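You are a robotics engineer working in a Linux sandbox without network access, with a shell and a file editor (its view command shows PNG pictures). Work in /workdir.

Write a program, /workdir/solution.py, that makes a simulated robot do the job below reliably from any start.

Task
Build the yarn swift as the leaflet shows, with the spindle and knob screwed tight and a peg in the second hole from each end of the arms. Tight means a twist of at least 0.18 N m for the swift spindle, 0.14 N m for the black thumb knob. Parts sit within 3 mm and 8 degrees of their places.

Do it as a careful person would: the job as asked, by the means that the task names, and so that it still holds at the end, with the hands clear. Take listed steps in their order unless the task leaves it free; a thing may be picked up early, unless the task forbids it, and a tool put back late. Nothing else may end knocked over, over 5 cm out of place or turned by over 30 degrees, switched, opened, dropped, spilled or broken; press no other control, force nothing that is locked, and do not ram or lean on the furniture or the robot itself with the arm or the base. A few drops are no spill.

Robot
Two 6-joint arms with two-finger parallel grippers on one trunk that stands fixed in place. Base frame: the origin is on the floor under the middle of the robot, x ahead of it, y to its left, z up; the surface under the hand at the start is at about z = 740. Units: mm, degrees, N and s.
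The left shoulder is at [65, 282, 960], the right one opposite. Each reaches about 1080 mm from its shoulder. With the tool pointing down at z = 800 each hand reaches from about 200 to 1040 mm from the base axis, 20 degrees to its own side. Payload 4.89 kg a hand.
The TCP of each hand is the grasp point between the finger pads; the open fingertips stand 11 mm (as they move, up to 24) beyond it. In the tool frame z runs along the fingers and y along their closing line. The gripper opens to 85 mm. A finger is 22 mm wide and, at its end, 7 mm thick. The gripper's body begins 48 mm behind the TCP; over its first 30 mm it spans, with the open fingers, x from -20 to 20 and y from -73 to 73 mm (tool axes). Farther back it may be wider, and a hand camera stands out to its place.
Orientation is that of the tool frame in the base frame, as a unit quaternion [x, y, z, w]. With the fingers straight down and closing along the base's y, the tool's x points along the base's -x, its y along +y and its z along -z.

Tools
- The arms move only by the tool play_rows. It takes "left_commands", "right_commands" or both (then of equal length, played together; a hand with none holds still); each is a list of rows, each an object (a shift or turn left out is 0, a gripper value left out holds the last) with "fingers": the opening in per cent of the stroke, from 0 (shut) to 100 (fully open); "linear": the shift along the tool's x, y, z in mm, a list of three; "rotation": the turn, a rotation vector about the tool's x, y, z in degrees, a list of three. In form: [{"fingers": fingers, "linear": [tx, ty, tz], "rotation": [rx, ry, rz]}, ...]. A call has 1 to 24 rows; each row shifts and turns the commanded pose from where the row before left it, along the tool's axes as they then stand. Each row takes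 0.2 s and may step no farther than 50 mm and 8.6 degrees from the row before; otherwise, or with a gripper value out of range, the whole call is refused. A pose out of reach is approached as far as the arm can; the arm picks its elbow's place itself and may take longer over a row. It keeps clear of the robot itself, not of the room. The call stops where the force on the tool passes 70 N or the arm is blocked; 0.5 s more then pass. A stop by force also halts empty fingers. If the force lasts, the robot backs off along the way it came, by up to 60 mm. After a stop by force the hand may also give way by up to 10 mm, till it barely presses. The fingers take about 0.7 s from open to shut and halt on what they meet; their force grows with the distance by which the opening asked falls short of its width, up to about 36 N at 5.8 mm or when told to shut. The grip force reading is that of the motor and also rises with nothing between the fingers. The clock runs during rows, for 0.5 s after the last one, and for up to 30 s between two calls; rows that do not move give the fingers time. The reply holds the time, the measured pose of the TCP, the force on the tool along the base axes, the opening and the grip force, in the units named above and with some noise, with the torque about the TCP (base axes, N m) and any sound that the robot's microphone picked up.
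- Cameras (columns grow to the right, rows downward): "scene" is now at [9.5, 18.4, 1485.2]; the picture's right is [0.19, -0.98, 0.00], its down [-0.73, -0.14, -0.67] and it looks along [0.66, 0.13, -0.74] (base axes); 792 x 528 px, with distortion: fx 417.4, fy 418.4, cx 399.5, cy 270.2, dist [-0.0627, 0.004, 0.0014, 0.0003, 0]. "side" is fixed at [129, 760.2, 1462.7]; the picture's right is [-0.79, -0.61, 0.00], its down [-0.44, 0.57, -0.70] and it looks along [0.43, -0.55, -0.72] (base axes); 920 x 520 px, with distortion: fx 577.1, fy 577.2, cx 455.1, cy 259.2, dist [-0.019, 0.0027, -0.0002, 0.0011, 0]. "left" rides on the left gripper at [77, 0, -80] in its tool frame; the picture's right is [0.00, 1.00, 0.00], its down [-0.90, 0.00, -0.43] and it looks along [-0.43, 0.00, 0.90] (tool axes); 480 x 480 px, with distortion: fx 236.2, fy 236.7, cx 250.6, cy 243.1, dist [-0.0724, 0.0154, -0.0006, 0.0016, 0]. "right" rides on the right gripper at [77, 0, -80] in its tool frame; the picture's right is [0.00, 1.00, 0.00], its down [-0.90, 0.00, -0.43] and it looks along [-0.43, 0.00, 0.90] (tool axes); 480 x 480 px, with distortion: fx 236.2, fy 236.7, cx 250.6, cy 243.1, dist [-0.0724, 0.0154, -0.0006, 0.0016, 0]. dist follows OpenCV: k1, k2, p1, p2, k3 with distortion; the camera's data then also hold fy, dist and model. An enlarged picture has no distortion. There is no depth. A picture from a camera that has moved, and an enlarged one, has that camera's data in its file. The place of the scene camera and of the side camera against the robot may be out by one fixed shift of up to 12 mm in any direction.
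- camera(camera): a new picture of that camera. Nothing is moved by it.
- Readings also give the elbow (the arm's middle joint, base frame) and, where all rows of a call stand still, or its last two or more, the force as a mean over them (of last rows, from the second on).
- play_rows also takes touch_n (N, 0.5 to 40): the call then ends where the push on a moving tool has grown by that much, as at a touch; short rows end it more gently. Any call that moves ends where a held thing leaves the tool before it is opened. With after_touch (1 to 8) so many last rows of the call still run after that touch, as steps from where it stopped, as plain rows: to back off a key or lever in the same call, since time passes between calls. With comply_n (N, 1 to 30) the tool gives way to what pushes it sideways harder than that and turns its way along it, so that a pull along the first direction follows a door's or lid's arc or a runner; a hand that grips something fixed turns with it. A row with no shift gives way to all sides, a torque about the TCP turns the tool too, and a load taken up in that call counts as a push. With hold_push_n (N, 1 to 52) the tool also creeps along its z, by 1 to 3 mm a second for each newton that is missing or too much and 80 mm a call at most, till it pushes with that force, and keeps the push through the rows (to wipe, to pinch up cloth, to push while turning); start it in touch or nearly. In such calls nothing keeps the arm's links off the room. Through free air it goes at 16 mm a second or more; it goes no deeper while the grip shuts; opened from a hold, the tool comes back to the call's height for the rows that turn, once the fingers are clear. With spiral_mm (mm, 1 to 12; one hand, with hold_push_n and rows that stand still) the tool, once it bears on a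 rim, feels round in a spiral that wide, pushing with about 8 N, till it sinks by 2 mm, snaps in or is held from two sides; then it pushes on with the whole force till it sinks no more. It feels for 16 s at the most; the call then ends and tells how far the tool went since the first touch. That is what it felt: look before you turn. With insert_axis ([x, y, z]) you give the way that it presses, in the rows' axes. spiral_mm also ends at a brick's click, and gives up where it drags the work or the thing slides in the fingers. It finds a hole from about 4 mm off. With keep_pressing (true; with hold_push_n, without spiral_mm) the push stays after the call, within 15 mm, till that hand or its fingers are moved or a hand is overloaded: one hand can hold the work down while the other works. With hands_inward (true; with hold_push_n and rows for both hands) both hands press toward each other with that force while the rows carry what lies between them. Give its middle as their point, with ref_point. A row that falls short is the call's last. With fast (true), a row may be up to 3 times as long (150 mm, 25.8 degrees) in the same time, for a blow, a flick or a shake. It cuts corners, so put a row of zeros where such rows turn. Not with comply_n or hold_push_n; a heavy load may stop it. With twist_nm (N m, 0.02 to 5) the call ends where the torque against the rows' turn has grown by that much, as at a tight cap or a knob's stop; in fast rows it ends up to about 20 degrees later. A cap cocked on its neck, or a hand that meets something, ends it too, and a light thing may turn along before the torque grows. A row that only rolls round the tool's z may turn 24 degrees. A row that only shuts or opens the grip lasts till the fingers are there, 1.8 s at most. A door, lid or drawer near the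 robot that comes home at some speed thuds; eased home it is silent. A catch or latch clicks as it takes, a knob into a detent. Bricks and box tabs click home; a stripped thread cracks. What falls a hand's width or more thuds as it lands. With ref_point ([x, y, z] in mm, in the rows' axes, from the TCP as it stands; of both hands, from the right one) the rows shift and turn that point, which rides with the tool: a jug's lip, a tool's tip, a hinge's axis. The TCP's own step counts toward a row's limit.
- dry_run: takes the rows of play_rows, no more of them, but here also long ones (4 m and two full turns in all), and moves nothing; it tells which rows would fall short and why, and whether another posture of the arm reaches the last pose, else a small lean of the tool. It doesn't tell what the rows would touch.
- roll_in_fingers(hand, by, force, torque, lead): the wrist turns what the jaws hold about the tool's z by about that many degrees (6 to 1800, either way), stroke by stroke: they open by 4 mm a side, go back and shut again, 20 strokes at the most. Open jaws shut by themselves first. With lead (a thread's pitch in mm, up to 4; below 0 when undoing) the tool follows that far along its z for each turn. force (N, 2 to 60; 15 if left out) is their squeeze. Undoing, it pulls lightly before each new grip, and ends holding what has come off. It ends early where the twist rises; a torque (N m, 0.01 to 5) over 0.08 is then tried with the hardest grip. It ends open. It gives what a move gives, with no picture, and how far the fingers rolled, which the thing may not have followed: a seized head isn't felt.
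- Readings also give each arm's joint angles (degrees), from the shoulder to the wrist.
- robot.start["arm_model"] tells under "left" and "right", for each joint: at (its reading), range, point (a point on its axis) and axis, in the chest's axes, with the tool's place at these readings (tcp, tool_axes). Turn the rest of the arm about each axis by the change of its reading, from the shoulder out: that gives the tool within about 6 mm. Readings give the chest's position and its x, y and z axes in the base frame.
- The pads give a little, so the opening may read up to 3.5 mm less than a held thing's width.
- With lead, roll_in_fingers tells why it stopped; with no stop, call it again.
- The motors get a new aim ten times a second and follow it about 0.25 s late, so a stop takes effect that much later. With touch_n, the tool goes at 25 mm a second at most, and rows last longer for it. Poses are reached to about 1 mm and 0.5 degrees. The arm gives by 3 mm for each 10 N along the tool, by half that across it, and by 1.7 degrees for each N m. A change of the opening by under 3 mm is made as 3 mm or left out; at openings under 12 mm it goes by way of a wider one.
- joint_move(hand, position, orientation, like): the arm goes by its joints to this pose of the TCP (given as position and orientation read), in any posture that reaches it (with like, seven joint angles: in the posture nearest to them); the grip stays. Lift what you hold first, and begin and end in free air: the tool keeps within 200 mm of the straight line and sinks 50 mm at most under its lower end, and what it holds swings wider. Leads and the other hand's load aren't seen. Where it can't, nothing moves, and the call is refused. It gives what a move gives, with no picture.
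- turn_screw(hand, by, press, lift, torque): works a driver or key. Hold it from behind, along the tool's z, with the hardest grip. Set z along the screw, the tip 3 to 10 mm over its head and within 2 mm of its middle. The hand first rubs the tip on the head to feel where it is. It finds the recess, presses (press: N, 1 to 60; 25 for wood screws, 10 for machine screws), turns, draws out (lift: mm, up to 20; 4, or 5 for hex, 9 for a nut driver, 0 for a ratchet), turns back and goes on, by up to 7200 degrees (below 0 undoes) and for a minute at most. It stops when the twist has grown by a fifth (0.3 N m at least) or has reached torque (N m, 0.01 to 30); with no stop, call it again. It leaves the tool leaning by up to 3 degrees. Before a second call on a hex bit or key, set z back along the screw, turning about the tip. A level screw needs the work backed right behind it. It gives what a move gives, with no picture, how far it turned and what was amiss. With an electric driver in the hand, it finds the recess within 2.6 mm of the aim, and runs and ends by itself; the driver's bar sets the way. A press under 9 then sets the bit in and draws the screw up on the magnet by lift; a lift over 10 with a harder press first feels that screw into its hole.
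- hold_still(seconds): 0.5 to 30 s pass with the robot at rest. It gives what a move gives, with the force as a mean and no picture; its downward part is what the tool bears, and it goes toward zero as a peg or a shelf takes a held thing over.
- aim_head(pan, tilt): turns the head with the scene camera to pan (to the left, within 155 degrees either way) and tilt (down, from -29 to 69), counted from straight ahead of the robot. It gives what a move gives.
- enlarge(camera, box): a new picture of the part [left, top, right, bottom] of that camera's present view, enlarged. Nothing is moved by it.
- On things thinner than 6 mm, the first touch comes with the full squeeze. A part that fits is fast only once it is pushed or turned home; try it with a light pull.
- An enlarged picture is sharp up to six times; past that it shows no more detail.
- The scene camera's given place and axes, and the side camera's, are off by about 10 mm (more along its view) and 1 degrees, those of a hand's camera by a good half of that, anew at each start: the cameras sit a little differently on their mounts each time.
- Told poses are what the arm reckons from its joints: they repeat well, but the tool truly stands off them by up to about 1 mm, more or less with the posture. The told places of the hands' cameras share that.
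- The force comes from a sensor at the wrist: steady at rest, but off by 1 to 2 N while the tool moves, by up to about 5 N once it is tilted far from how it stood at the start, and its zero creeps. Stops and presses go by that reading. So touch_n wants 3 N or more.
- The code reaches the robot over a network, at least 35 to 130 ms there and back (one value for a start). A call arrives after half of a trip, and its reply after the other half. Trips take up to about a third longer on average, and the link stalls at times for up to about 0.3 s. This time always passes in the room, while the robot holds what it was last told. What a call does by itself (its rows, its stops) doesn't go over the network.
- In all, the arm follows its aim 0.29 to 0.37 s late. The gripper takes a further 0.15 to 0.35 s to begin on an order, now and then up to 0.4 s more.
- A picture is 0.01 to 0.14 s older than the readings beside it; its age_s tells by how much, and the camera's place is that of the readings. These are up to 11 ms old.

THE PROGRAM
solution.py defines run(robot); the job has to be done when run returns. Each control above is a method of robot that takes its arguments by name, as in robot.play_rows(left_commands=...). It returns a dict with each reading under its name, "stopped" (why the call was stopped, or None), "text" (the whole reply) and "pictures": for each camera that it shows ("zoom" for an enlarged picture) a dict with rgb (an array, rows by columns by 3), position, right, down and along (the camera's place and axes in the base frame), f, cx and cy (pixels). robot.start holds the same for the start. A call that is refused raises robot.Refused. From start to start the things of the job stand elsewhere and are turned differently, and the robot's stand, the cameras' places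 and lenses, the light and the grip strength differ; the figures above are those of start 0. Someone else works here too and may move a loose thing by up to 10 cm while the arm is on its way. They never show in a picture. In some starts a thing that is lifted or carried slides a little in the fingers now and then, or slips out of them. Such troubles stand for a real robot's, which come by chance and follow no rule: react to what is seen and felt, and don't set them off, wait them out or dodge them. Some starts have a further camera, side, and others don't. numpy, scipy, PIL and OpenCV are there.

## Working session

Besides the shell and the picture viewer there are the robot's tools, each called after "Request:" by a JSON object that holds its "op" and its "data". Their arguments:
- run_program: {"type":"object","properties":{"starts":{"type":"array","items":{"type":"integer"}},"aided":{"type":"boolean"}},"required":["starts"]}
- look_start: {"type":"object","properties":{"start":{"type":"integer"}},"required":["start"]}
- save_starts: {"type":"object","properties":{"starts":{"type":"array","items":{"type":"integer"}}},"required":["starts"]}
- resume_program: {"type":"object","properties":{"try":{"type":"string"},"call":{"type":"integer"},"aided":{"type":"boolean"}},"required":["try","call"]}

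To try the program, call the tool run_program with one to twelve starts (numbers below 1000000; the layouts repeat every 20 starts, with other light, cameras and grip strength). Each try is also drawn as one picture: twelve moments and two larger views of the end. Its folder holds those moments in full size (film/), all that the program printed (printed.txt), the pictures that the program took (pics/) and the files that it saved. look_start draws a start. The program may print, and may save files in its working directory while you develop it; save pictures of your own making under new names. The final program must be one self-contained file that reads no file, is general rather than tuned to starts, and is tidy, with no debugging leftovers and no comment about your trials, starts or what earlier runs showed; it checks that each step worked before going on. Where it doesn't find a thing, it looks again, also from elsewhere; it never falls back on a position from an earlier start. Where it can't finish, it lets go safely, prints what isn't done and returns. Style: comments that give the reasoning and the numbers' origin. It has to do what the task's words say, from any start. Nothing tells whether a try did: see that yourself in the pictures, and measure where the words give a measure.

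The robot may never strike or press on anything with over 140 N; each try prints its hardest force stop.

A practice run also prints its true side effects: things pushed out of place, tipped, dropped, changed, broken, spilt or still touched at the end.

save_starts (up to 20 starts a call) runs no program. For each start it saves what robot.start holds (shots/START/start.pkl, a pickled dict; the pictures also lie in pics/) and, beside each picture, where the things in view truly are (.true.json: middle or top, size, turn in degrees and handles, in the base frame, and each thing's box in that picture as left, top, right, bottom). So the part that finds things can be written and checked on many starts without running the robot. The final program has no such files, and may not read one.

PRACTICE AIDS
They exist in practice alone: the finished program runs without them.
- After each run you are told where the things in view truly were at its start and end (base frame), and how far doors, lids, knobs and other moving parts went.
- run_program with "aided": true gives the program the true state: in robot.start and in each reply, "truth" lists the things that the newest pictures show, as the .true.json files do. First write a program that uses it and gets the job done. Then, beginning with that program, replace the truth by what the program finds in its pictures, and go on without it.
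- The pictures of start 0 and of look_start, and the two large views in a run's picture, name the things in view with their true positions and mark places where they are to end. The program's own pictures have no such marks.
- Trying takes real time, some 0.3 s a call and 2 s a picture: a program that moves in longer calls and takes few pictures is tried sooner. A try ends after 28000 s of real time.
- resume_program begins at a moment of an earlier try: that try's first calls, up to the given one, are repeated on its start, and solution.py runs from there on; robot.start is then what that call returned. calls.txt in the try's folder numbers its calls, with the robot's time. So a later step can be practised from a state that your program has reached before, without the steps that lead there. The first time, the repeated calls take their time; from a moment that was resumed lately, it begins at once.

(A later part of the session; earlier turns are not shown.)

View /tmp/scenes0.png

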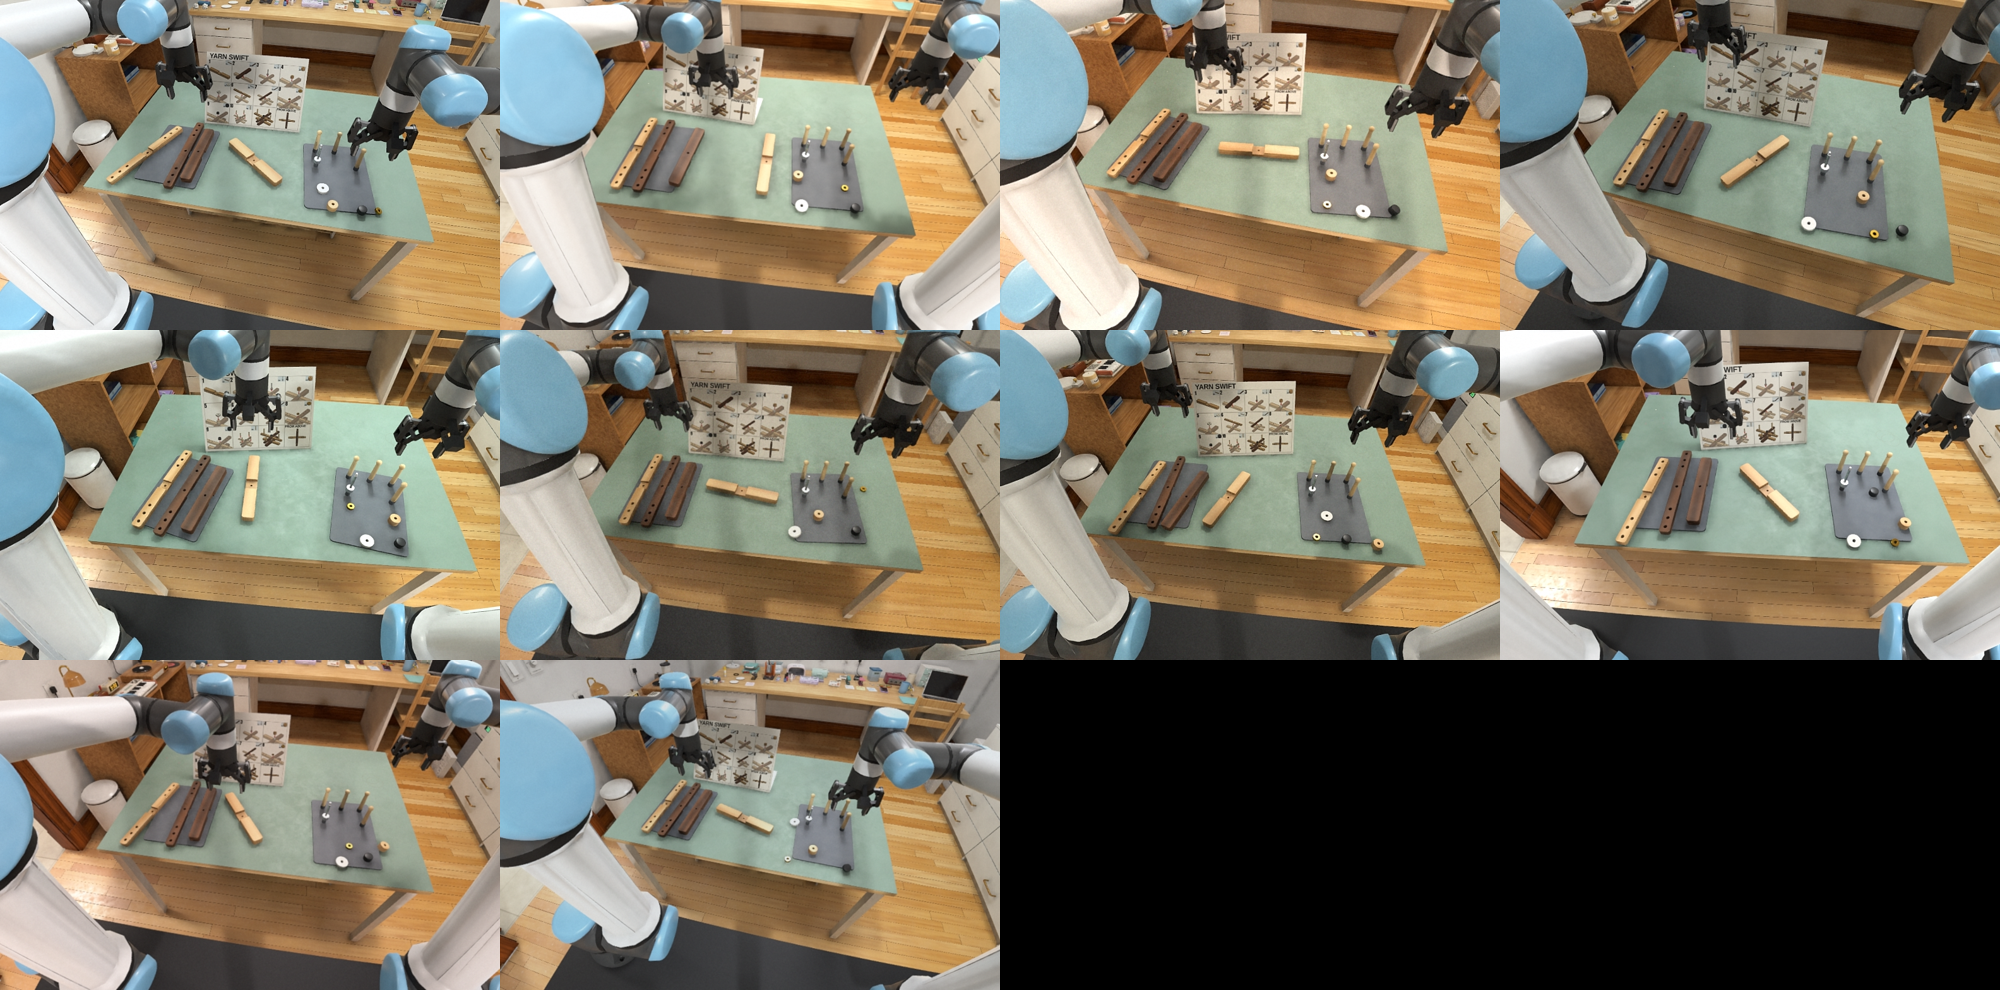

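View /tmp/scenes1.png

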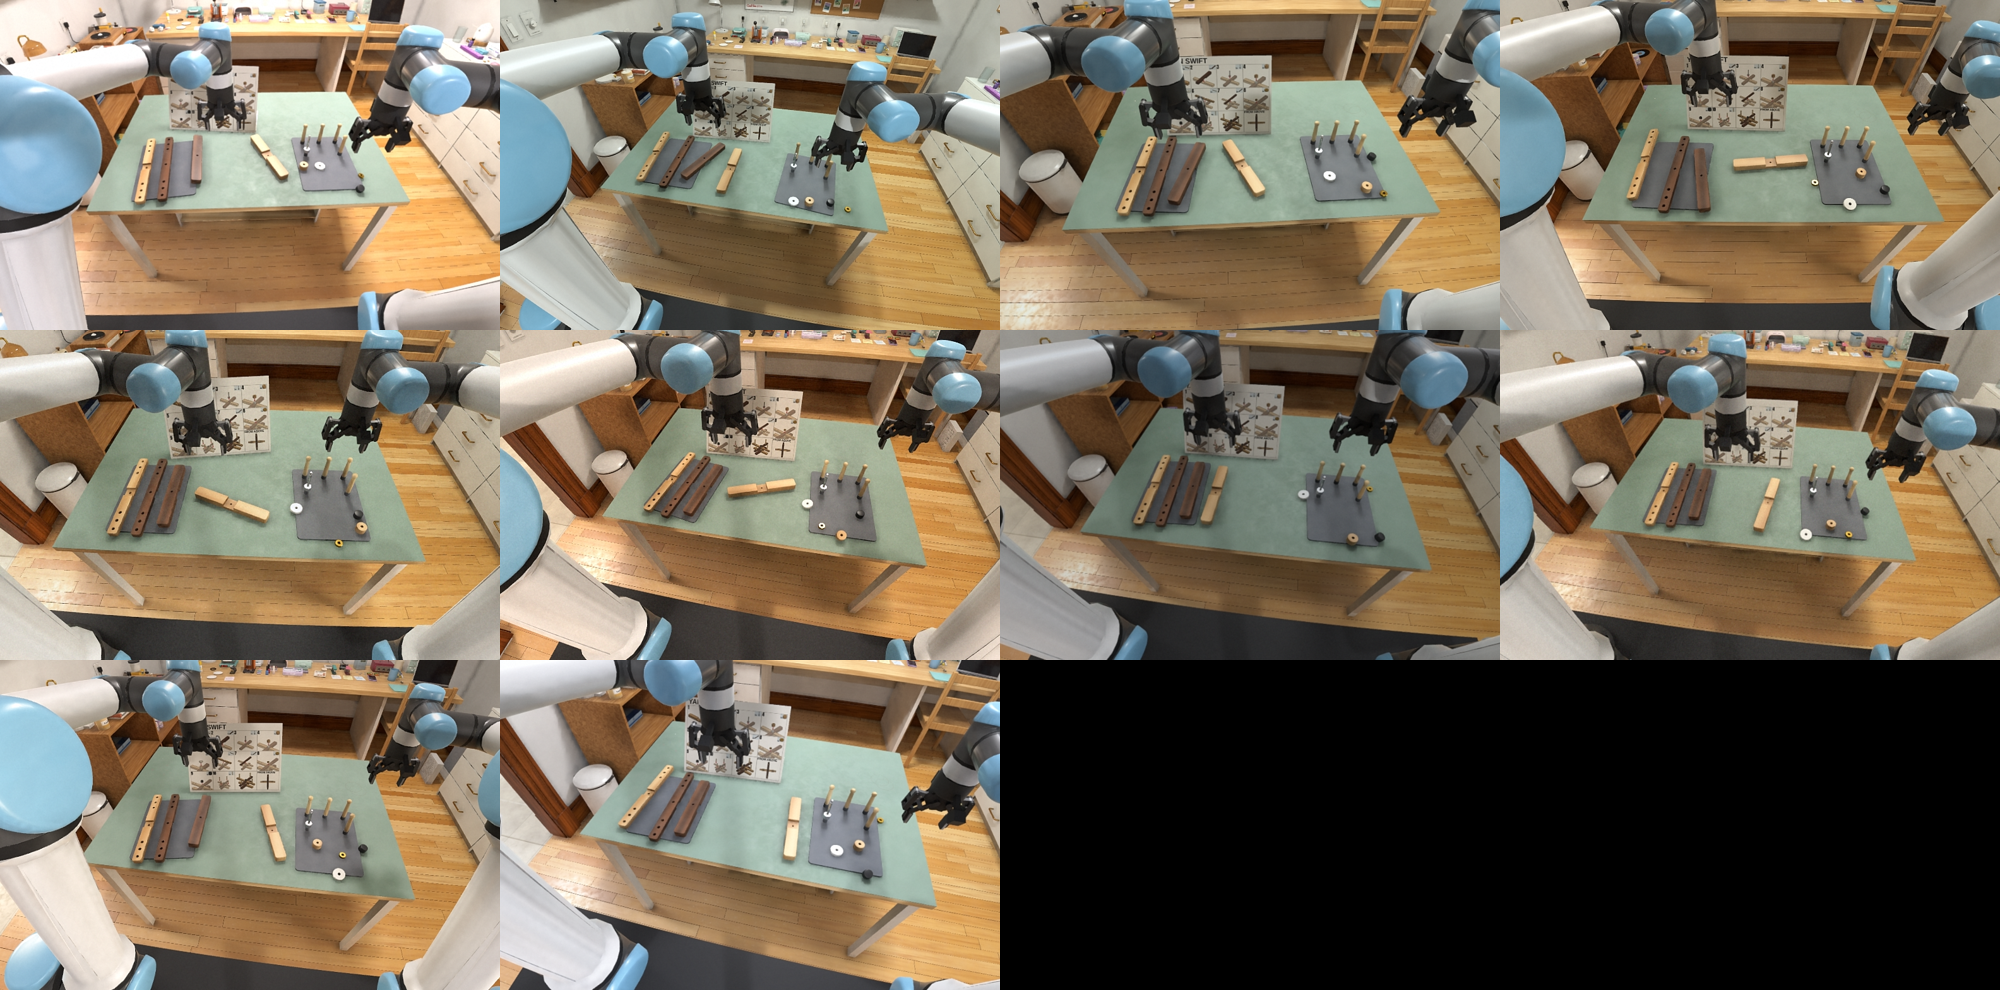

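```bash
cd /workdir; python3 - <<'E'
import re
for l in open('/tmp/all.txt'):
    if l.startswith('==') : print(l[:60].strip())
    elif 'foot' in l.split('[')[0] or 'arm' in l or 'leaflet' in l: print(re.sub(r'\] \[\d+, \d+, \d+\]',']',l.rstrip()))
E
cat > solution.py <<'E'
import numpy as np
from PIL import Image
def run(robot):
    r=robot.enlarge(camera='scene',box=[320,75,495,205])
    print(r['text'])
    z=r['pictures']['zoom']; print({k:(v if k!='rgb' else v.shape) for k,v in z.items()})
    r=robot.play_rows(left_commands=[{'linear':[20,30,0]}]*6,right_commands=[{'linear':[20,-30,0]}]*6)
    print(r['text']); print(list(r['pictures']), list(r))
    for b in ([320,75,495,205],[325,95,410,150],[405,95,490,150],[322,130,407,200],[402,135,487,205]):
        r=robot.enlarge(camera='scene',box=b)
    r=robot.enlarge(camera='side',box=[140,0,420,230])
    r=robot.enlarge(camera='side',box=[420,40,620,190])
    r=robot.enlarge(camera='side',box=[340,160,500,240])
    r=robot.enlarge(camera='side',box=[200,210,430,470])
E
```

```text
== start 0 ['scene', 'right', 'left', 'side'] L [607.1, 306.
   dark swift arm [693, 401, 755] yaw 179.0 tilt 0 [746.0, 764.0]
   notched swift foot [701, 131, 752] yaw 49.0 tilt 0 [740.0, 764.0]
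   pale swift arm [663, 550, 755] yaw -25.0 tilt 4 [740.0, 770.0]
   swift cross foot [693, 348, 758] yaw -2.0 tilt 0 [746.0, 770.0]
== start 1 ['scene', 'right', 'left', 'side'] L [654.9, 191.
   dark swift arm [600, 437, 755] yaw -2.0 tilt 0 [746.0, 764.0]
   leaflet [929, 280, 873] yaw -97.0 tilt 0 [740.0, 1005.0]
   notched swift foot [605, 15, 752] yaw 178.0 tilt 0 [740.0, 764.0]
   pale swift arm [603, 517, 755] yaw -2.0 tilt 0 [746.0, 764.0]
   swift cross foot [599, 310, 757] yaw 174.0 tilt 10 [740.0, 774.0]
== start 2 ['scene', 'right', 'left', 'side'] L [623.4, 264.
   dark swift arm [627, 509, 755] yaw -8.0 tilt 0 [746.0, 764.0]
   leaflet [969, 258, 873] yaw -80.0 tilt 0 [740.0, 1005.0]
   notched swift foot [676, 159, 752] yaw -84.0 tilt 0 [740.0, 764.0]
   pale swift arm [638, 588, 755] yaw -8.0 tilt 0 [746.0, 764.0]
   swift cross foot [616, 430, 758] yaw -8.0 tilt 0 [746.0, 770.0]
== start 3 ['scene', 'right', 'left', 'side'] L [611.6, 289.
   dark swift arm [528, 494, 755] yaw 3.0 tilt 0 [746.0, 764.0]
   leaflet [869, 239, 873] yaw -89.0 tilt 0 [740.0, 1005.0]
   notched swift foot [565, 173, 752] yaw -32.0 tilt 0 [740.0, 764.0]
   pale swift arm [524, 574, 755] yaw 3.0 tilt 0 [746.0, 764.0]
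   swift cross foot [531, 414, 758] yaw 3.0 tilt 0 [746.0, 770.0]
== start 4 ['scene', 'right', 'left', 'side'] L [556.7, 64.9
   dark swift arm [529, 298, 755] yaw -15.0 tilt 0 [746.0, 764.0]
   leaflet [865, 72, 873] yaw -83.0 tilt 0 [740.0, 1005.0]
   notched swift foot [577, 71, 752] yaw -180.0 tilt 0 [740.0, 764.0]
   pale swift arm [549, 375, 755] yaw -15.0 tilt 0 [746.0, 764.0]
   swift cross foot [508, 221, 758] yaw -15.0 tilt 0 [746.0, 770.0]
== start 5 ['scene', 'right', 'left', 'side'] L [658.0, 358.
   dark swift arm [595, 440, 755] yaw 0.0 tilt 0 [746.0, 764.0]
   leaflet [911, 191, 873] yaw -91.0 tilt 0 [740.0, 1005.0]
   notched swift foot [617, 134, 752] yaw 81.0 tilt 0 [740.0, 764.0]
   pale swift arm [595, 520, 755] yaw 0.0 tilt 0 [746.0, 764.0]
   swift cross foot [595, 360, 758] yaw 0.0 tilt 0 [746.0, 770.0]
== start 6 ['scene', 'right', 'left', 'side'] L [663.7, 325.
   dark swift arm [589, 384, 755] yaw -1.0 tilt 0 [746.0, 764.0]
   leaflet [922, 124, 873] yaw -81.0 tilt 0 [740.0, 1005.0]
   notched swift foot [572, 147, 752] yaw -23.0 tilt 0 [740.0, 764.0]
   pale swift arm [552, 484, 755] yaw -10.0 tilt 0 [746.0, 764.0]
   swift cross foot [547, 298, 758] yaw -16.0 tilt 0 [746.0, 770.0]
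== start 7 ['scene', 'right', 'left', 'side'] L [545.7, 128.
   dark swift arm [595, 290, 755] yaw 0.0 tilt 0 [746.0, 764.0]
   leaflet [930, 52, 873] yaw -81.0 tilt 0 [740.0, 1005.0]
   notched swift foot [604, -18, 752] yaw -140.0 tilt 0 [740.0, 764.0]
   pale swift arm [551, 390, 755] yaw 173.0 tilt 0 [746.0, 764.0]
   swift cross foot [595, 210, 758] yaw 0.0 tilt 0 [746.0, 770.0]
== start 8 ['scene', 'right', 'left', 'side'] L [533.0, 172.
   dark swift arm [645, 390, 755] yaw 0.0 tilt 0 [746.0, 764.0]
   notched swift foot [649, 153, 752] yaw -145.0 tilt 0 [740.0, 764.0]
   pale swift arm [621, 524, 754] yaw -14.0 tilt 5 [740.0, 768.0]
   swift cross foot [645, 310, 758] yaw 0.0 tilt 0 [746.0, 770.0]
== start 9 ['scene', 'right', 'left', 'side'] L [562.2, 340.
   dark swift arm [649, 497, 755] yaw -4.0 tilt 0 [746.0, 764.0]
   leaflet [965, 318, 873] yaw -93.0 tilt 0 [740.0, 1005.0]
   notched swift foot [647, 196, 752] yaw -107.0 tilt 0 [740.0, 764.0]
   pale swift arm [655, 577, 755] yaw -4.0 tilt 0 [746.0, 764.0]
   swift cross foot [642, 417, 758] yaw -4.0 tilt 0 [746.0, 770.0]
== start 10 ['scene', 'right', 'left', 'side'] L [644.1, 53.
   dark swift arm [729, 312, 755] yaw 6.0 tilt 0 [746.0, 764.0]
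   notched swift foot [779, -111, 752] yaw 23.0 tilt 0 [740.0, 764.0]
   pale swift arm [720, 391, 755] yaw 6.0 tilt 0 [746.0, 764.0]
   swift cross foot [773, 190, 756] yaw 5.0 tilt 12 [740.0, 773.0]
== start 11 ['scene', 'right', 'left', 'side'] L [593.0, 270
   dark swift arm [745, 490, 755] yaw 0.0 tilt 0 [746.0, 764.0]
   notched swift foot [726, 231, 752] yaw -4.0 tilt 0 [740.0, 764.0]
   pale swift arm [760, 623, 753] yaw 6.0 tilt 7 [740.0, 767.0]
   swift cross foot [759, 365, 757] yaw 157.0 tilt 4 [740.0, 775.0]
== start 12 ['scene', 'right', 'left', 'side'] L [539.2, 152
   dark swift arm [682, 288, 755] yaw -5.0 tilt 0 [746.0, 764.0]
   notched swift foot [698, 4, 752] yaw -156.0 tilt 0 [740.0, 764.0]
   pale swift arm [688, 368, 755] yaw -5.0 tilt 0 [746.0, 764.0]
   swift cross foot [678, 193, 758] yaw 165.0 tilt 0 [746.0, 770.0]
== start 13 ['scene', 'right', 'left', 'side'] L [625.2, 120
   dark swift arm [626, 291, 755] yaw -2.0 tilt 0 [746.0, 764.0]
   leaflet [962, 76, 873] yaw -92.0 tilt 0 [740.0, 1005.0]
   notched swift foot [669, -61, 752] yaw 96.0 tilt 0 [740.0, 764.0]
   pale swift arm [675, 424, 753] yaw 2.0 tilt 8 [740.0, 766.0]
   swift cross foot [589, 188, 758] yaw 11.0 tilt 0 [746.0, 770.0]
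== start 14 ['scene', 'right', 'left', 'side'] L [541.7, 144
   dark swift arm [598, 392, 755] yaw 0.0 tilt 0 [746.0, 764.0]
   leaflet [924, 175, 873] yaw -82.0 tilt 0 [740.0, 1005.0]
   notched swift foot [563, 96, 752] yaw -112.0 tilt 0 [740.0, 764.0]
   pale swift arm [598, 472, 755] yaw 0.0 tilt 0 [746.0, 764.0]
   swift cross foot [599, 312, 758] yaw 0.0 tilt 0 [746.0, 770.0]
== start 15 ['scene', 'right', 'left', 'side'] L [528.1, 187
   dark swift arm [630, 429, 755] yaw -10.0 tilt 0 [746.0, 764.0]
   notched swift foot [661, 120, 752] yaw -70.0 tilt 0 [740.0, 764.0]
   pale swift arm [644, 508, 755] yaw -10.0 tilt 0 [746.0, 764.0]
   swift cross foot [615, 350, 758] yaw -10.0 tilt 0 [746.0, 770.0]
== start 16 ['scene', 'right', 'left', 'side'] L [534.2, 171
   dark swift arm [601, 388, 755] yaw 3.0 tilt 0 [746.0, 764.0]
   leaflet [918, 201, 873] yaw -90.0 tilt 0 [740.0, 1005.0]
   notched swift foot [596, 218, 752] yaw 178.0 tilt 0 [740.0, 764.0]
   pale swift arm [597, 468, 755] yaw 3.0 tilt 0 [746.0, 764.0]
   swift cross foot [605, 308, 758] yaw 3.0 tilt 0 [746.0, 770.0]
== start 17 ['scene', 'right', 'left', 'side'] L [549.2, 112
   dark swift arm [684, 364, 755] yaw 3.0 tilt 0 [746.0, 764.0]
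   notched swift foot [668, 5, 752] yaw -11.0 tilt 0 [740.0, 764.0]
   pale swift arm [681, 444, 755] yaw 3.0 tilt 0 [746.0, 764.0]
   swift cross foot [688, 284, 758] yaw 3.0 tilt 0 [746.0, 770.0]
== start 18 ['scene', 'right', 'left', 'side'] L [653.4, 258
   dark swift arm [631, 433, 755] yaw 9.0 tilt 0 [746.0, 764.0]
   leaflet [973, 214, 873] yaw -83.0 tilt 0 [740.0, 1005.0]
   notched swift foot [653, 13, 752] yaw -163.0 tilt 0 [740.0, 764.0]
   pale swift arm [618, 512, 755] yaw 9.0 tilt 0 [746.0, 764.0]
   swift cross foot [674, 309, 756] yaw 4.0 tilt 8 [740.0, 773.0]
== start 19 ['scene', 'right', 'left', 'side'] L [521.8, 203
   dark swift arm [626, 443, 755] yaw 0.0 tilt 0 [746.0, 764.0]
   notched swift foot [624, -12, 752] yaw -178.0 tilt 0 [740.0, 764.0]
   pale swift arm [655, 561, 755] yaw -4.0 tilt 0 [746.0, 764.0]
   swift cross foot [627, 363, 758] yaw 0.0 tilt 0 [746.0, 770.0]
```

Request:
{"op": "run_program", "data": {"starts": [0], "aided": true}}

```text
start 0: the program ran to its end; ended at 3 s after 11 calls; force stops 0; side effects: none; picture: runs/002_start0/film.png
truly, at the start (base frame, mm): notched swift foot middle [701.0, 131.0, 752.0], turned 49.0 degrees; swift cross foot middle [693.0, 348.0, 758.0], turned -2.0 degrees; wooden spacer middle [540.0, -159.0, 757.0], turned -29.0 degrees; nylon bearing ring middle [613.0, -129.0, 750.0], turned -13.0 degrees; brass washer middle [552.0, -313.0, 748.0], turned -84.0 degrees; pale swift arm middle [663.0, 550.0, 755.0], turned -25.0 degrees; dark swift arm middle [693.0, 401.0, 755.0], turned 179.0 degrees; yarn peg middle [803.0, -98.0, 800.0], turned -86.0 degrees; yarn peg middle [807.0, -173.0, 800.0], turned -86.0 degrees; yarn peg middle [812.0, -248.0, 800.0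], turned -86.0 degrees; yarn peg middle [732.0, -253.0, 800.0], turned -86.0 degrees; swift spindle middle [723.0, -103.0, 801.0], turned -86.0 degrees; black thumb knob middle [541.0, -257.0, 756.0], turned 25.0 degrees; parts board middle [692.0, -180.0, 754.0], turned -86.0 degrees; parts board middle [695.0, 428.0, 743.0], turned -92.0 degrees
truly, at the end (base frame, mm): notched swift foot middle [701.0, 131.0, 752.0], turned 49.0 degrees; swift cross foot middle [693.0, 348.0, 758.0], turned -2.0 degrees; wooden spacer middle [540.0, -159.0, 757.0], turned -29.0 degrees; nylon bearing ring middle [613.0, -129.0, 750.0], turned -13.0 degrees; brass washer middle [552.0, -313.0, 748.0], turned -84.0 degrees; pale swift arm middle [663.0, 550.0, 755.0], turned -25.0 degrees; dark swift arm middle [693.0, 401.0, 755.0], turned 179.0 degrees; yarn peg middle [803.0, -98.0, 800.0], turned -86.0 degrees; yarn peg middle [807.0, -173.0, 800.0], turned -86.0 degrees; yarn peg middle [812.0, -248.0, 800.0], turned -86.0 degrees; yarn peg middle [732.0, -253.0, 800.0], turned -86.0 degrees; swift spindle middle [723.0, -103.0, 801.0], turned -86.0 degrees; black thumb knob middle [541.0, -257.0, 756.0], turned 25.0 degrees; parts board middle [695.0, 428.0, 743.0], turned -92.0 degrees
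3.93 times; it has an f, cx and cy of its own
{'position': array([   9.5,   18.4, 1485.2]), 'right': array([ 0.1897, -0.9818,  0.    ]), 'down': array([-0.7266, -0.1404, -0.6726]), 'along': array([ 0.6604,  0.1276, -0.74  ]), 'f': 1639.1, 'cx': 364.0, 'cy': 779.5, 'age_s': 0.037, 'rgb': (524, 792, 3)}
t: 2.1
left_position: [486.1, 485.4, 1074.3]
left_orientation: [-0.002, 1.0, -0.002, 0.001]
left_contact_force: [0.0, 0.0, -0.1]
left_torque: [0.02, -0.02, 0.01]
left_width: 85.1
left_grip_force: 0.1
left_joint angles: [-27.0, -10.5, 0.0, 109.6, 99.0, 89.7, -26.8]
left_elbow: [-5.9, 378.0, 1378.0]
right_position: [404.3, -378.7, 1024.4]
right_orientation: [-0.001, 1.0, 0.001, 0.002]
right_contact_force: [0.7, -0.3, 0.7]
right_torque: [0.04, 0.1, -0.01]
right_width: 85.1
right_grip_force: 0.0
right_joint angles: [-16.0, -22.6, 0.0, 125.3, 102.8, 89.8, -16.1]
right_elbow: [-95.1, -367.9, 1352.1]
left joints allow a turn about the tool's z of: [140.0, -200.0]
right joints allow a turn about the tool's z of: [190.0, -160.0]
chest position: [0.0, -0.2, 960.1]
chest axes: [[1.0, 0.0, 0.0], [0.0, 1.0, 0.0], [0.0, 0.0, 1.0]]
head pan, tilt: [10.9, 47.7]
[] ['stopped', 'text', 't', 'left_position', 'left_orientation', 'left_contact_force', 'left_torque', 'left_width', 'left_grip_force', 'left_joint angles', 'left_elbow', 'right_position', 'right_orientation', 'right_contact_force', 'right_torque', 'right_width', 'right_grip_force', 'right_joint angles', 'right_elbow', "left joints allow a turn about the tool's z of", "right joints allow a turn about the tool's z of", 'chest position', 'chest axes', 'head pan, tilt', 'truth', 'pictures']
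```

```bash
cd /workdir; ls runs/002_start0 runs/002_start0/pics; cat runs/002_start0/calls.txt; head -30 runs/002_start0/printed.txt
```

```text
runs/002_start0:
calls.txt
film
film.png
pics
printed.txt
solution.py

runs/002_start0/pics:
000_left.json
000_left.png
000_right.json
000_right.png
000_scene.json
000_scene.png
000_side.json
000_side.png
001_zoom.json
001_zoom.png
003_zoom.json
003_zoom.png
004_zoom.json
004_zoom.png
005_zoom.json
005_zoom.png
006_zoom.json
006_zoom.png
007_zoom.json
007_zoom.png
008_zoom.json
008_zoom.png
009_zoom.json
009_zoom.png
010_zoom.json
010_zoom.png
011_zoom.json
011_zoom.png
1 0.1 s enlarge
2 2.1 s play_rows
3 2.2 s enlarge
4 2.3 s enlarge
5 2.4 s enlarge
6 2.5 s enlarge
7 2.6 s enlarge
8 2.8 s enlarge
9 2.9 s enlarge
10 3.0 s enlarge
11 3.1 s enlarge
3.93 times; it has an f, cx and cy of its own
{'position': array([   9.5,   18.4, 1485.2]), 'right': array([ 0.1897, -0.9818,  0.    ]), 'down': array([-0.7266, -0.1404, -0.6726]), 'along': array([ 0.6604,  0.1276, -0.74  ]), 'f': 1639.1, 'cx': 364.0, 'cy': 779.5, 'age_s': 0.037, 'rgb': (524, 792, 3)}
t: 2.1
left_position: [486.1, 485.4, 1074.3]
left_orientation: [-0.002, 1.0, -0.002, 0.001]
left_contact_force: [0.0, 0.0, -0.1]
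left_torque: [0.02, -0.02, 0.01]
left_width: 85.1
left_grip_force: 0.1
left_joint angles: [-27.0, -10.5, 0.0, 109.6, 99.0, 89.7, -26.8]
left_elbow: [-5.9, 378.0, 1378.0]
right_position: [404.3, -378.7, 1024.4]
right_orientation: [-0.001, 1.0, 0.001, 0.002]
right_contact_force: [0.7, -0.3, 0.7]
right_torque: [0.04, 0.1, -0.01]
right_width: 85.1
right_grip_force: 0.0
right_joint angles: [-16.0, -22.6, 0.0, 125.3, 102.8, 89.8, -16.1]
right_elbow: [-95.1, -367.9, 1352.1]
left joints allow a turn about the tool's z of: [140.0, -200.0]
right joints allow a turn about the tool's z of: [190.0, -160.0]
chest position: [0.0, -0.2, 960.1]
chest axes: [[1.0, 0.0, 0.0], [0.0, 1.0, 0.0], [0.0, 0.0, 1.0]]
head pan, tilt: [10.9, 47.7]
[] ['stopped', 'text', 't', 'left_position', 'left_orientation', 'left_contact_force', 'left_torque', 'left_width', 'left_grip_force', 'left_joint angles', 'left_elbow', 'right_position', 'right_orientation', 'right_contact_force', 'right_torque', 'right_width', 'right_grip_force', 'right_joint angles', 'right_elbow', "left joints allow a turn about the tool's z of", "right joints allow a turn about the tool's z of", 'chest position', 'chest axes', 'head pan, tilt', 'truth', 'pictures']
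```

View /workdir/runs/002_start0/pics/003_zoom.png

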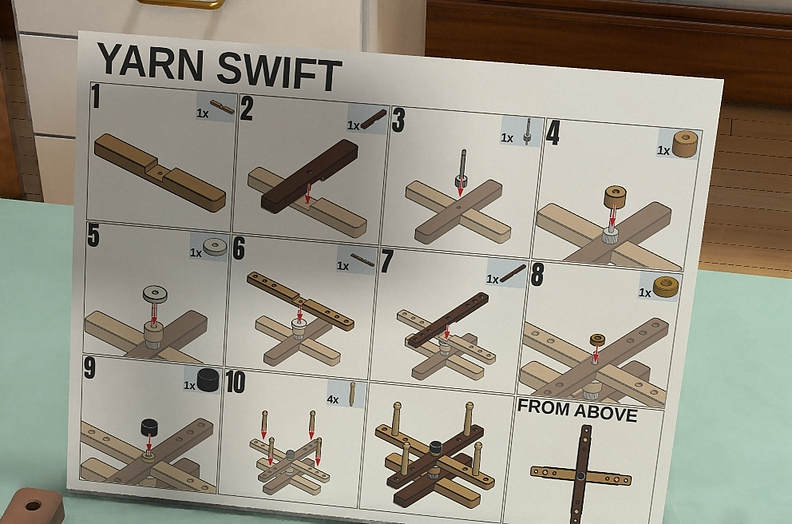

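```bash
cd /workdir; cat > mont.py <<'E'
import sys
from PIL import Image
# usage: mont.py out cols cellwidth files...
out,cols,w=sys.argv[1],int(sys.argv[2]),int(sys.argv[3])
ims=[Image.open(f).convert('RGB') for f in sys.argv[4:]]
ims=[i.resize((w,int(i.height*w/i.width)),Image.LANCZOS) for i in ims]
h=max(i.height for i in ims)
rows=(len(ims)+cols-1)//cols
W=Image.new('RGB',(cols*w,rows*h))
for k,i in enumerate(ims): W.paste(i,((k%cols)*w,(k//cols)*h))
W.save(out)
E
P=runs/002_start0/pics; python3 mont.py /tmp/a.png 2 800 $P/004_zoom.png $P/005_zoom.png $P/006_zoom.png $P/007_zoom.png; python3 mont.py /tmp/b.png 2 900 $P/008_zoom.png $P/009_zoom.png $P/010_zoom.png $P/011_zoom.png
```

```text
(no output)
```

View /tmp/a.png

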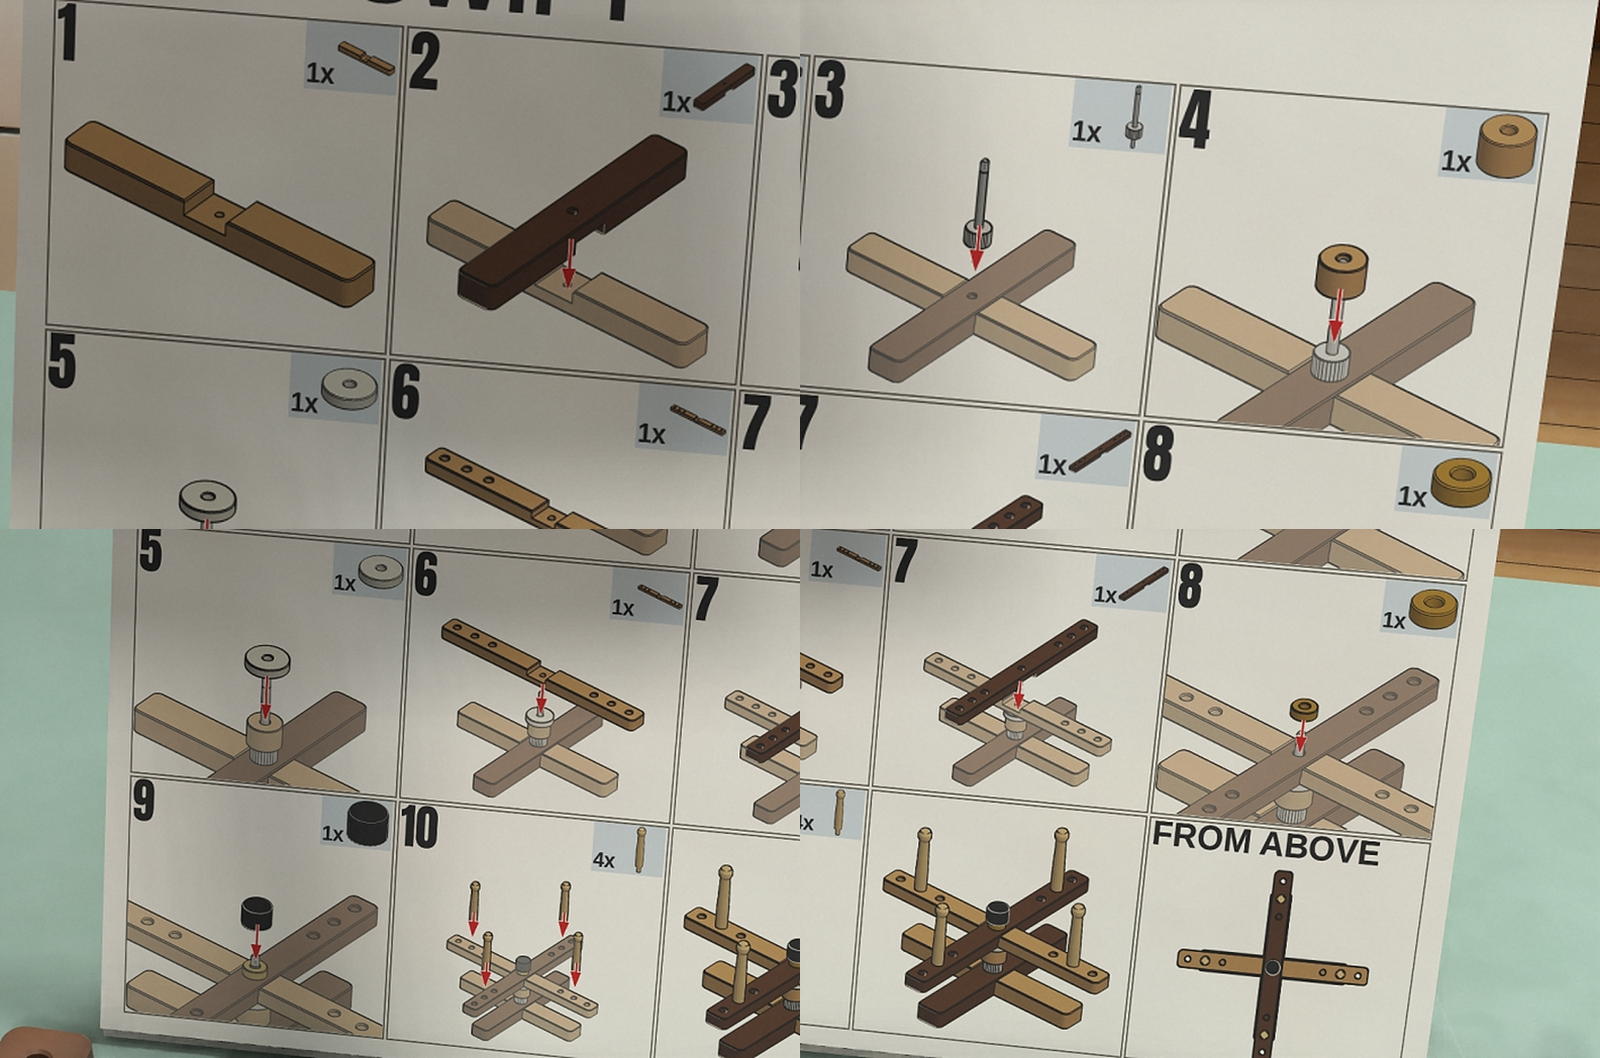

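View /tmp/b.png

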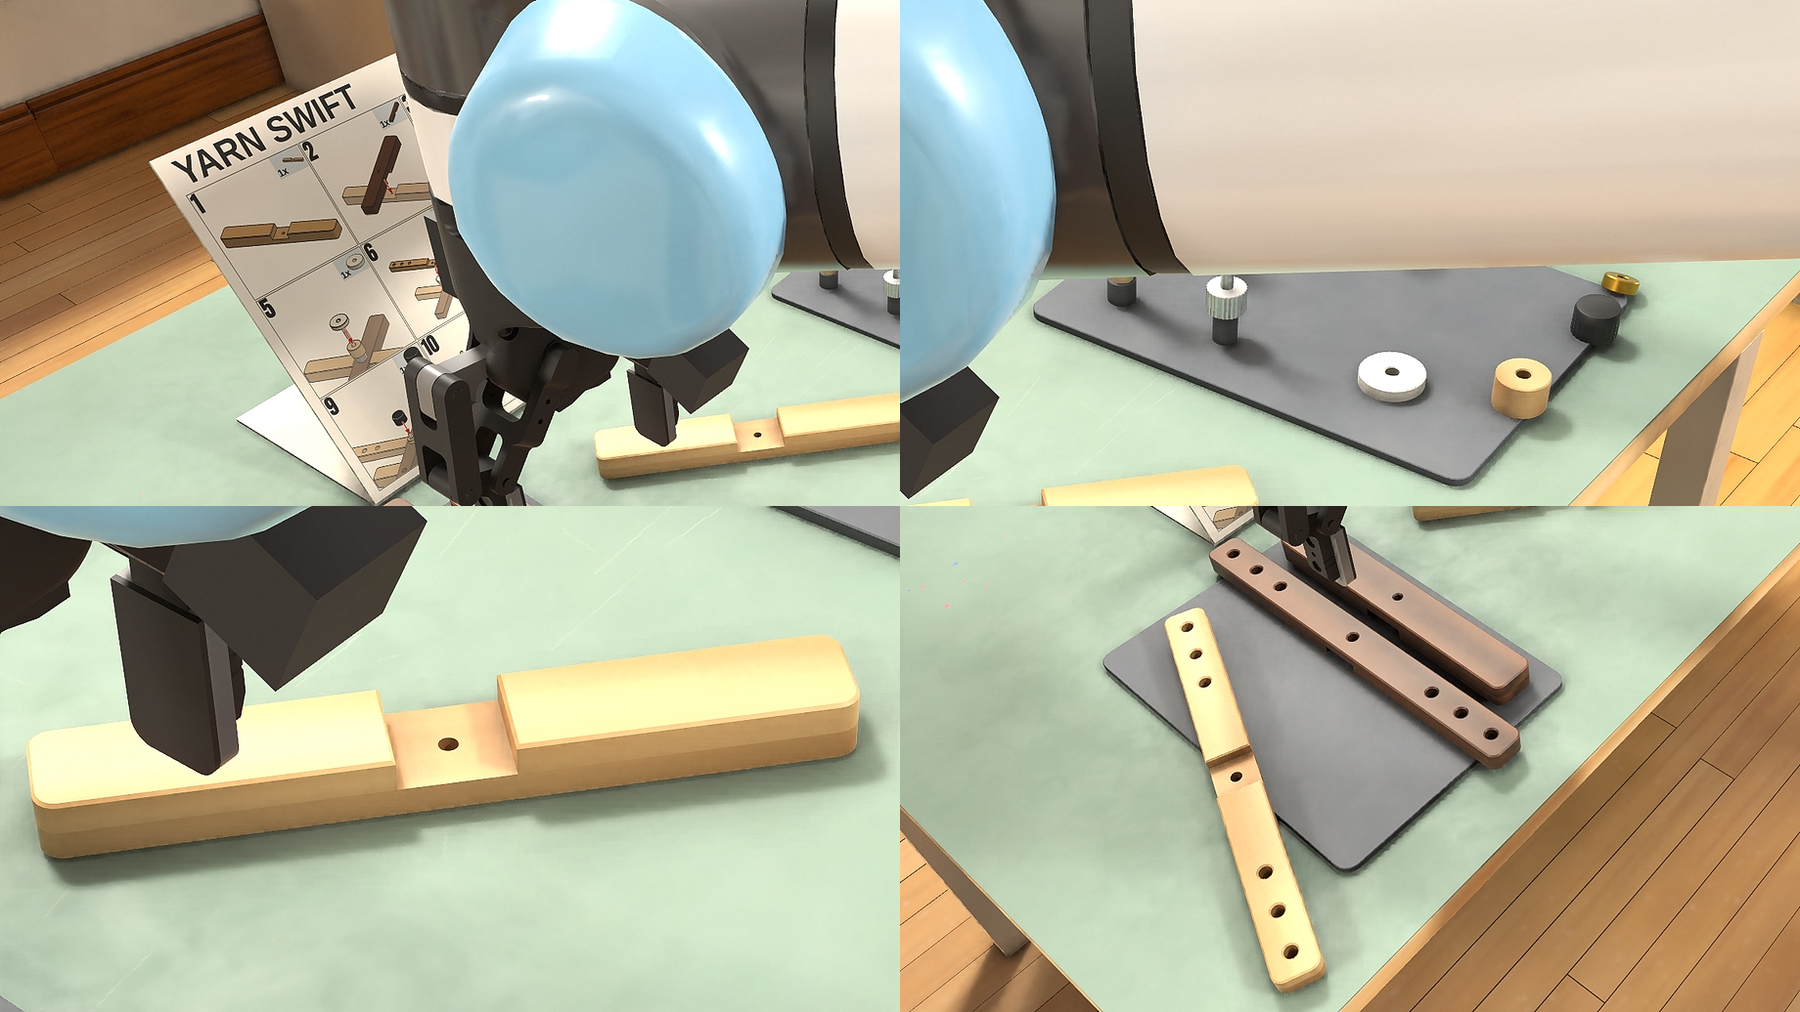

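```bash
mkdir -p /workdir/dev && cd /workdir/dev && cat > base0.py <<'E'
import numpy as np, pickle, cv2
from scipy.spatial.transform import Rotation as Rot
np.set_printoptions(precision=2,suppress=True,linewidth=160)
DOWN=np.diag([-1.,1,-1])
def Rz(a): return Rot.from_euler('z',a,degrees=True).as_matrix()
def ori(yaw,pitch=0,roll=0):
    return Rz(yaw)@DOWN@Rot.from_euler('y',pitch,degrees=True).as_matrix()@Rot.from_euler('x',roll,degrees=True).as_matrix()
class Bot:
    def __init__(s,robot):
        s.r=robot; s.last=robot.start; s.shots=[]
    def call(s,name,**k):
        r=getattr(s.r,name)(**k)
        if 'left_position' in r: s.last=r
        return r
    def pose(s,h):
        return np.array(s.last[h+'_position'],float),Rot.from_quat(s.last[h+'_orientation']).as_matrix()
    def rows(s,h,p,R,step=45,turn=8,n=None):
        p0,R0=s.pose(h)
        if R is None: R=R0
        rv=Rot.from_matrix(R0.T@R).as_rotvec(degrees=True)
        n=n or max(1,int(np.ceil(max(np.linalg.norm(p-p0)/step,np.linalg.norm(rv)/turn))))
        out=[]
        for k in range(n):
            Rk=R0@Rot.from_rotvec(rv*k/n,degrees=True).as_matrix()
            out.append({'linear':(Rk.T@(p-p0)/n).tolist(),'rotation':(rv/n).tolist()})
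        return out
    def move(s,h,p,R=None,step=45,turn=8,fingers=None,**k):
        rows=s.rows(h,np.array(p,float),R,step,turn)
        if fingers is not None: rows[0]['fingers']=fingers
        for i in range(0,len(rows),24):
            r=s.call('play_rows',**{h+'_commands':rows[i:i+24]},**k)
            if r['stopped']: break
        return r
    def play(s,h,rows,**k): return s.call('play_rows',**{h+'_commands':rows},**k)
    def grip(s,h,f): return s.play(h,[{'fingers':f}])
    def show(s,h,tag='',r=None):
        p,R=s.pose(h); L=s.last
        print(tag,'t',L['t'],'p',p,'yaw %.2f'%np.degrees(np.arctan2(-R[1,0],-R[0,0])),'zax',R[:2,2]*57.3,'F',L[h+'_contact_force'],'T',L[h+'_torque'],'w',L[h+'_width'],'g',L[h+'_grip_force'],'stop',L['stopped'])
        extra=[l for l in L['text'].split('\n') if not l.startswith(('left','right','t:','chest','head'))]
        if extra: print('     ',extra)
    def shot(s,h,tag='',at=None,size=None):
        if at is None:
            r=s.call('camera',camera=h); pic=r['pictures'][h]
        else:
            p,R=s.pose(h)
            C=p+R@np.array([77,0,-80.]); A=R@np.array([[0,1,0],[-.9027,0,-.4302],[-.4302,0,.9027]]).T
            q=A.T@(np.array(at)-C); K=s.r.start['pictures'][h]
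            u=K['f']*q[0]/q[2]+K['cx']; v=K['f']*q[1]/q[2]+K['cy']; w=min(K['f']*size/q[2],479)
            u=np.clip(u,w/2,480-w/2); v=np.clip(v,w/2,480-w/2)
            r=s.call('enlarge',camera=h,box=[int(u-w/2),int(v-w/2),int(u+w/2),int(v+w/2)]); pic=r['pictures']['zoom']
        s.shots.append(dict(tag=tag,h=h,pic=pic,p=s.last[h+'_position'],q=s.last[h+'_orientation'],truth=r.get('truth'),keys=list(r)))
        return pic
    def truth(s,name,src=None):
        return [t for t in (src or s.r.start)['truth'] if t['name']==name]
    def save(s): pickle.dump(s.shots,open('shots.pkl','wb'))
E
cat > e1.py <<'E'
def run(robot):
    b=Bot(robot)
    print(type(robot.start['truth']),str(robot.start['truth'])[:600])
    foot=np.array([577,71,752.]); 
    # repeatability of small moves
    for i in range(3):
        b.play('right',[{}]); b.show('right','zero')
    for i in range(4):
        b.play('right',[{'linear':[0.3,0,0]}]); b.show('right','0.3')
    b.move('left',[560,300,1000],ori(0)); b.show('left')
    b.move('left',[560,300,1000],ori(0)); b.show('left')
    b.move('left',[560,300,1000],ori(0)); b.show('left')
    b.shot('left','bars')
    b.move('left',[540,300,880],ori(75)); b.show('left'); b.shot('left','bars'); b.shot('left','bars',[529,298,760],200)
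    b.move('left',[560,300,1000],ori(0));
    for name,c,sz in (('spindle',[572,-264,800],130),('peg',[547,-412,800],130),('washer',[517,-267,750],50),('spacer',[471,-400,757],60),('ring',[390,-301,750],60),('knob',[389,-401,756],60)):
        c=np.array(c,float)
        if sz>100:
            R=ori(0,-35); p=c-R[:,2]*110+[0,0,10]
        else:
            R=ori(0,0); p=c+[-20,0,130 if name in('washer','spacer') else 70]
        b.move('right',np.r_[p[:2],950],R); b.move('right',p,R); b.show('right',name)
        b.shot('right',name); b.shot('right',name,c,sz)
        if sz>100:
            b.shot('right',name,c+[0,0,40],50);b.shot('right',name,c-[0,0,30],60)
        b.move('right',np.r_[p[:2],950],R)
    print(b.shots[0]['keys'],b.shots[2]['keys'])
    b.save()
E
cat base0.py e1.py > ../solution.py
```

```text
(no output)
```

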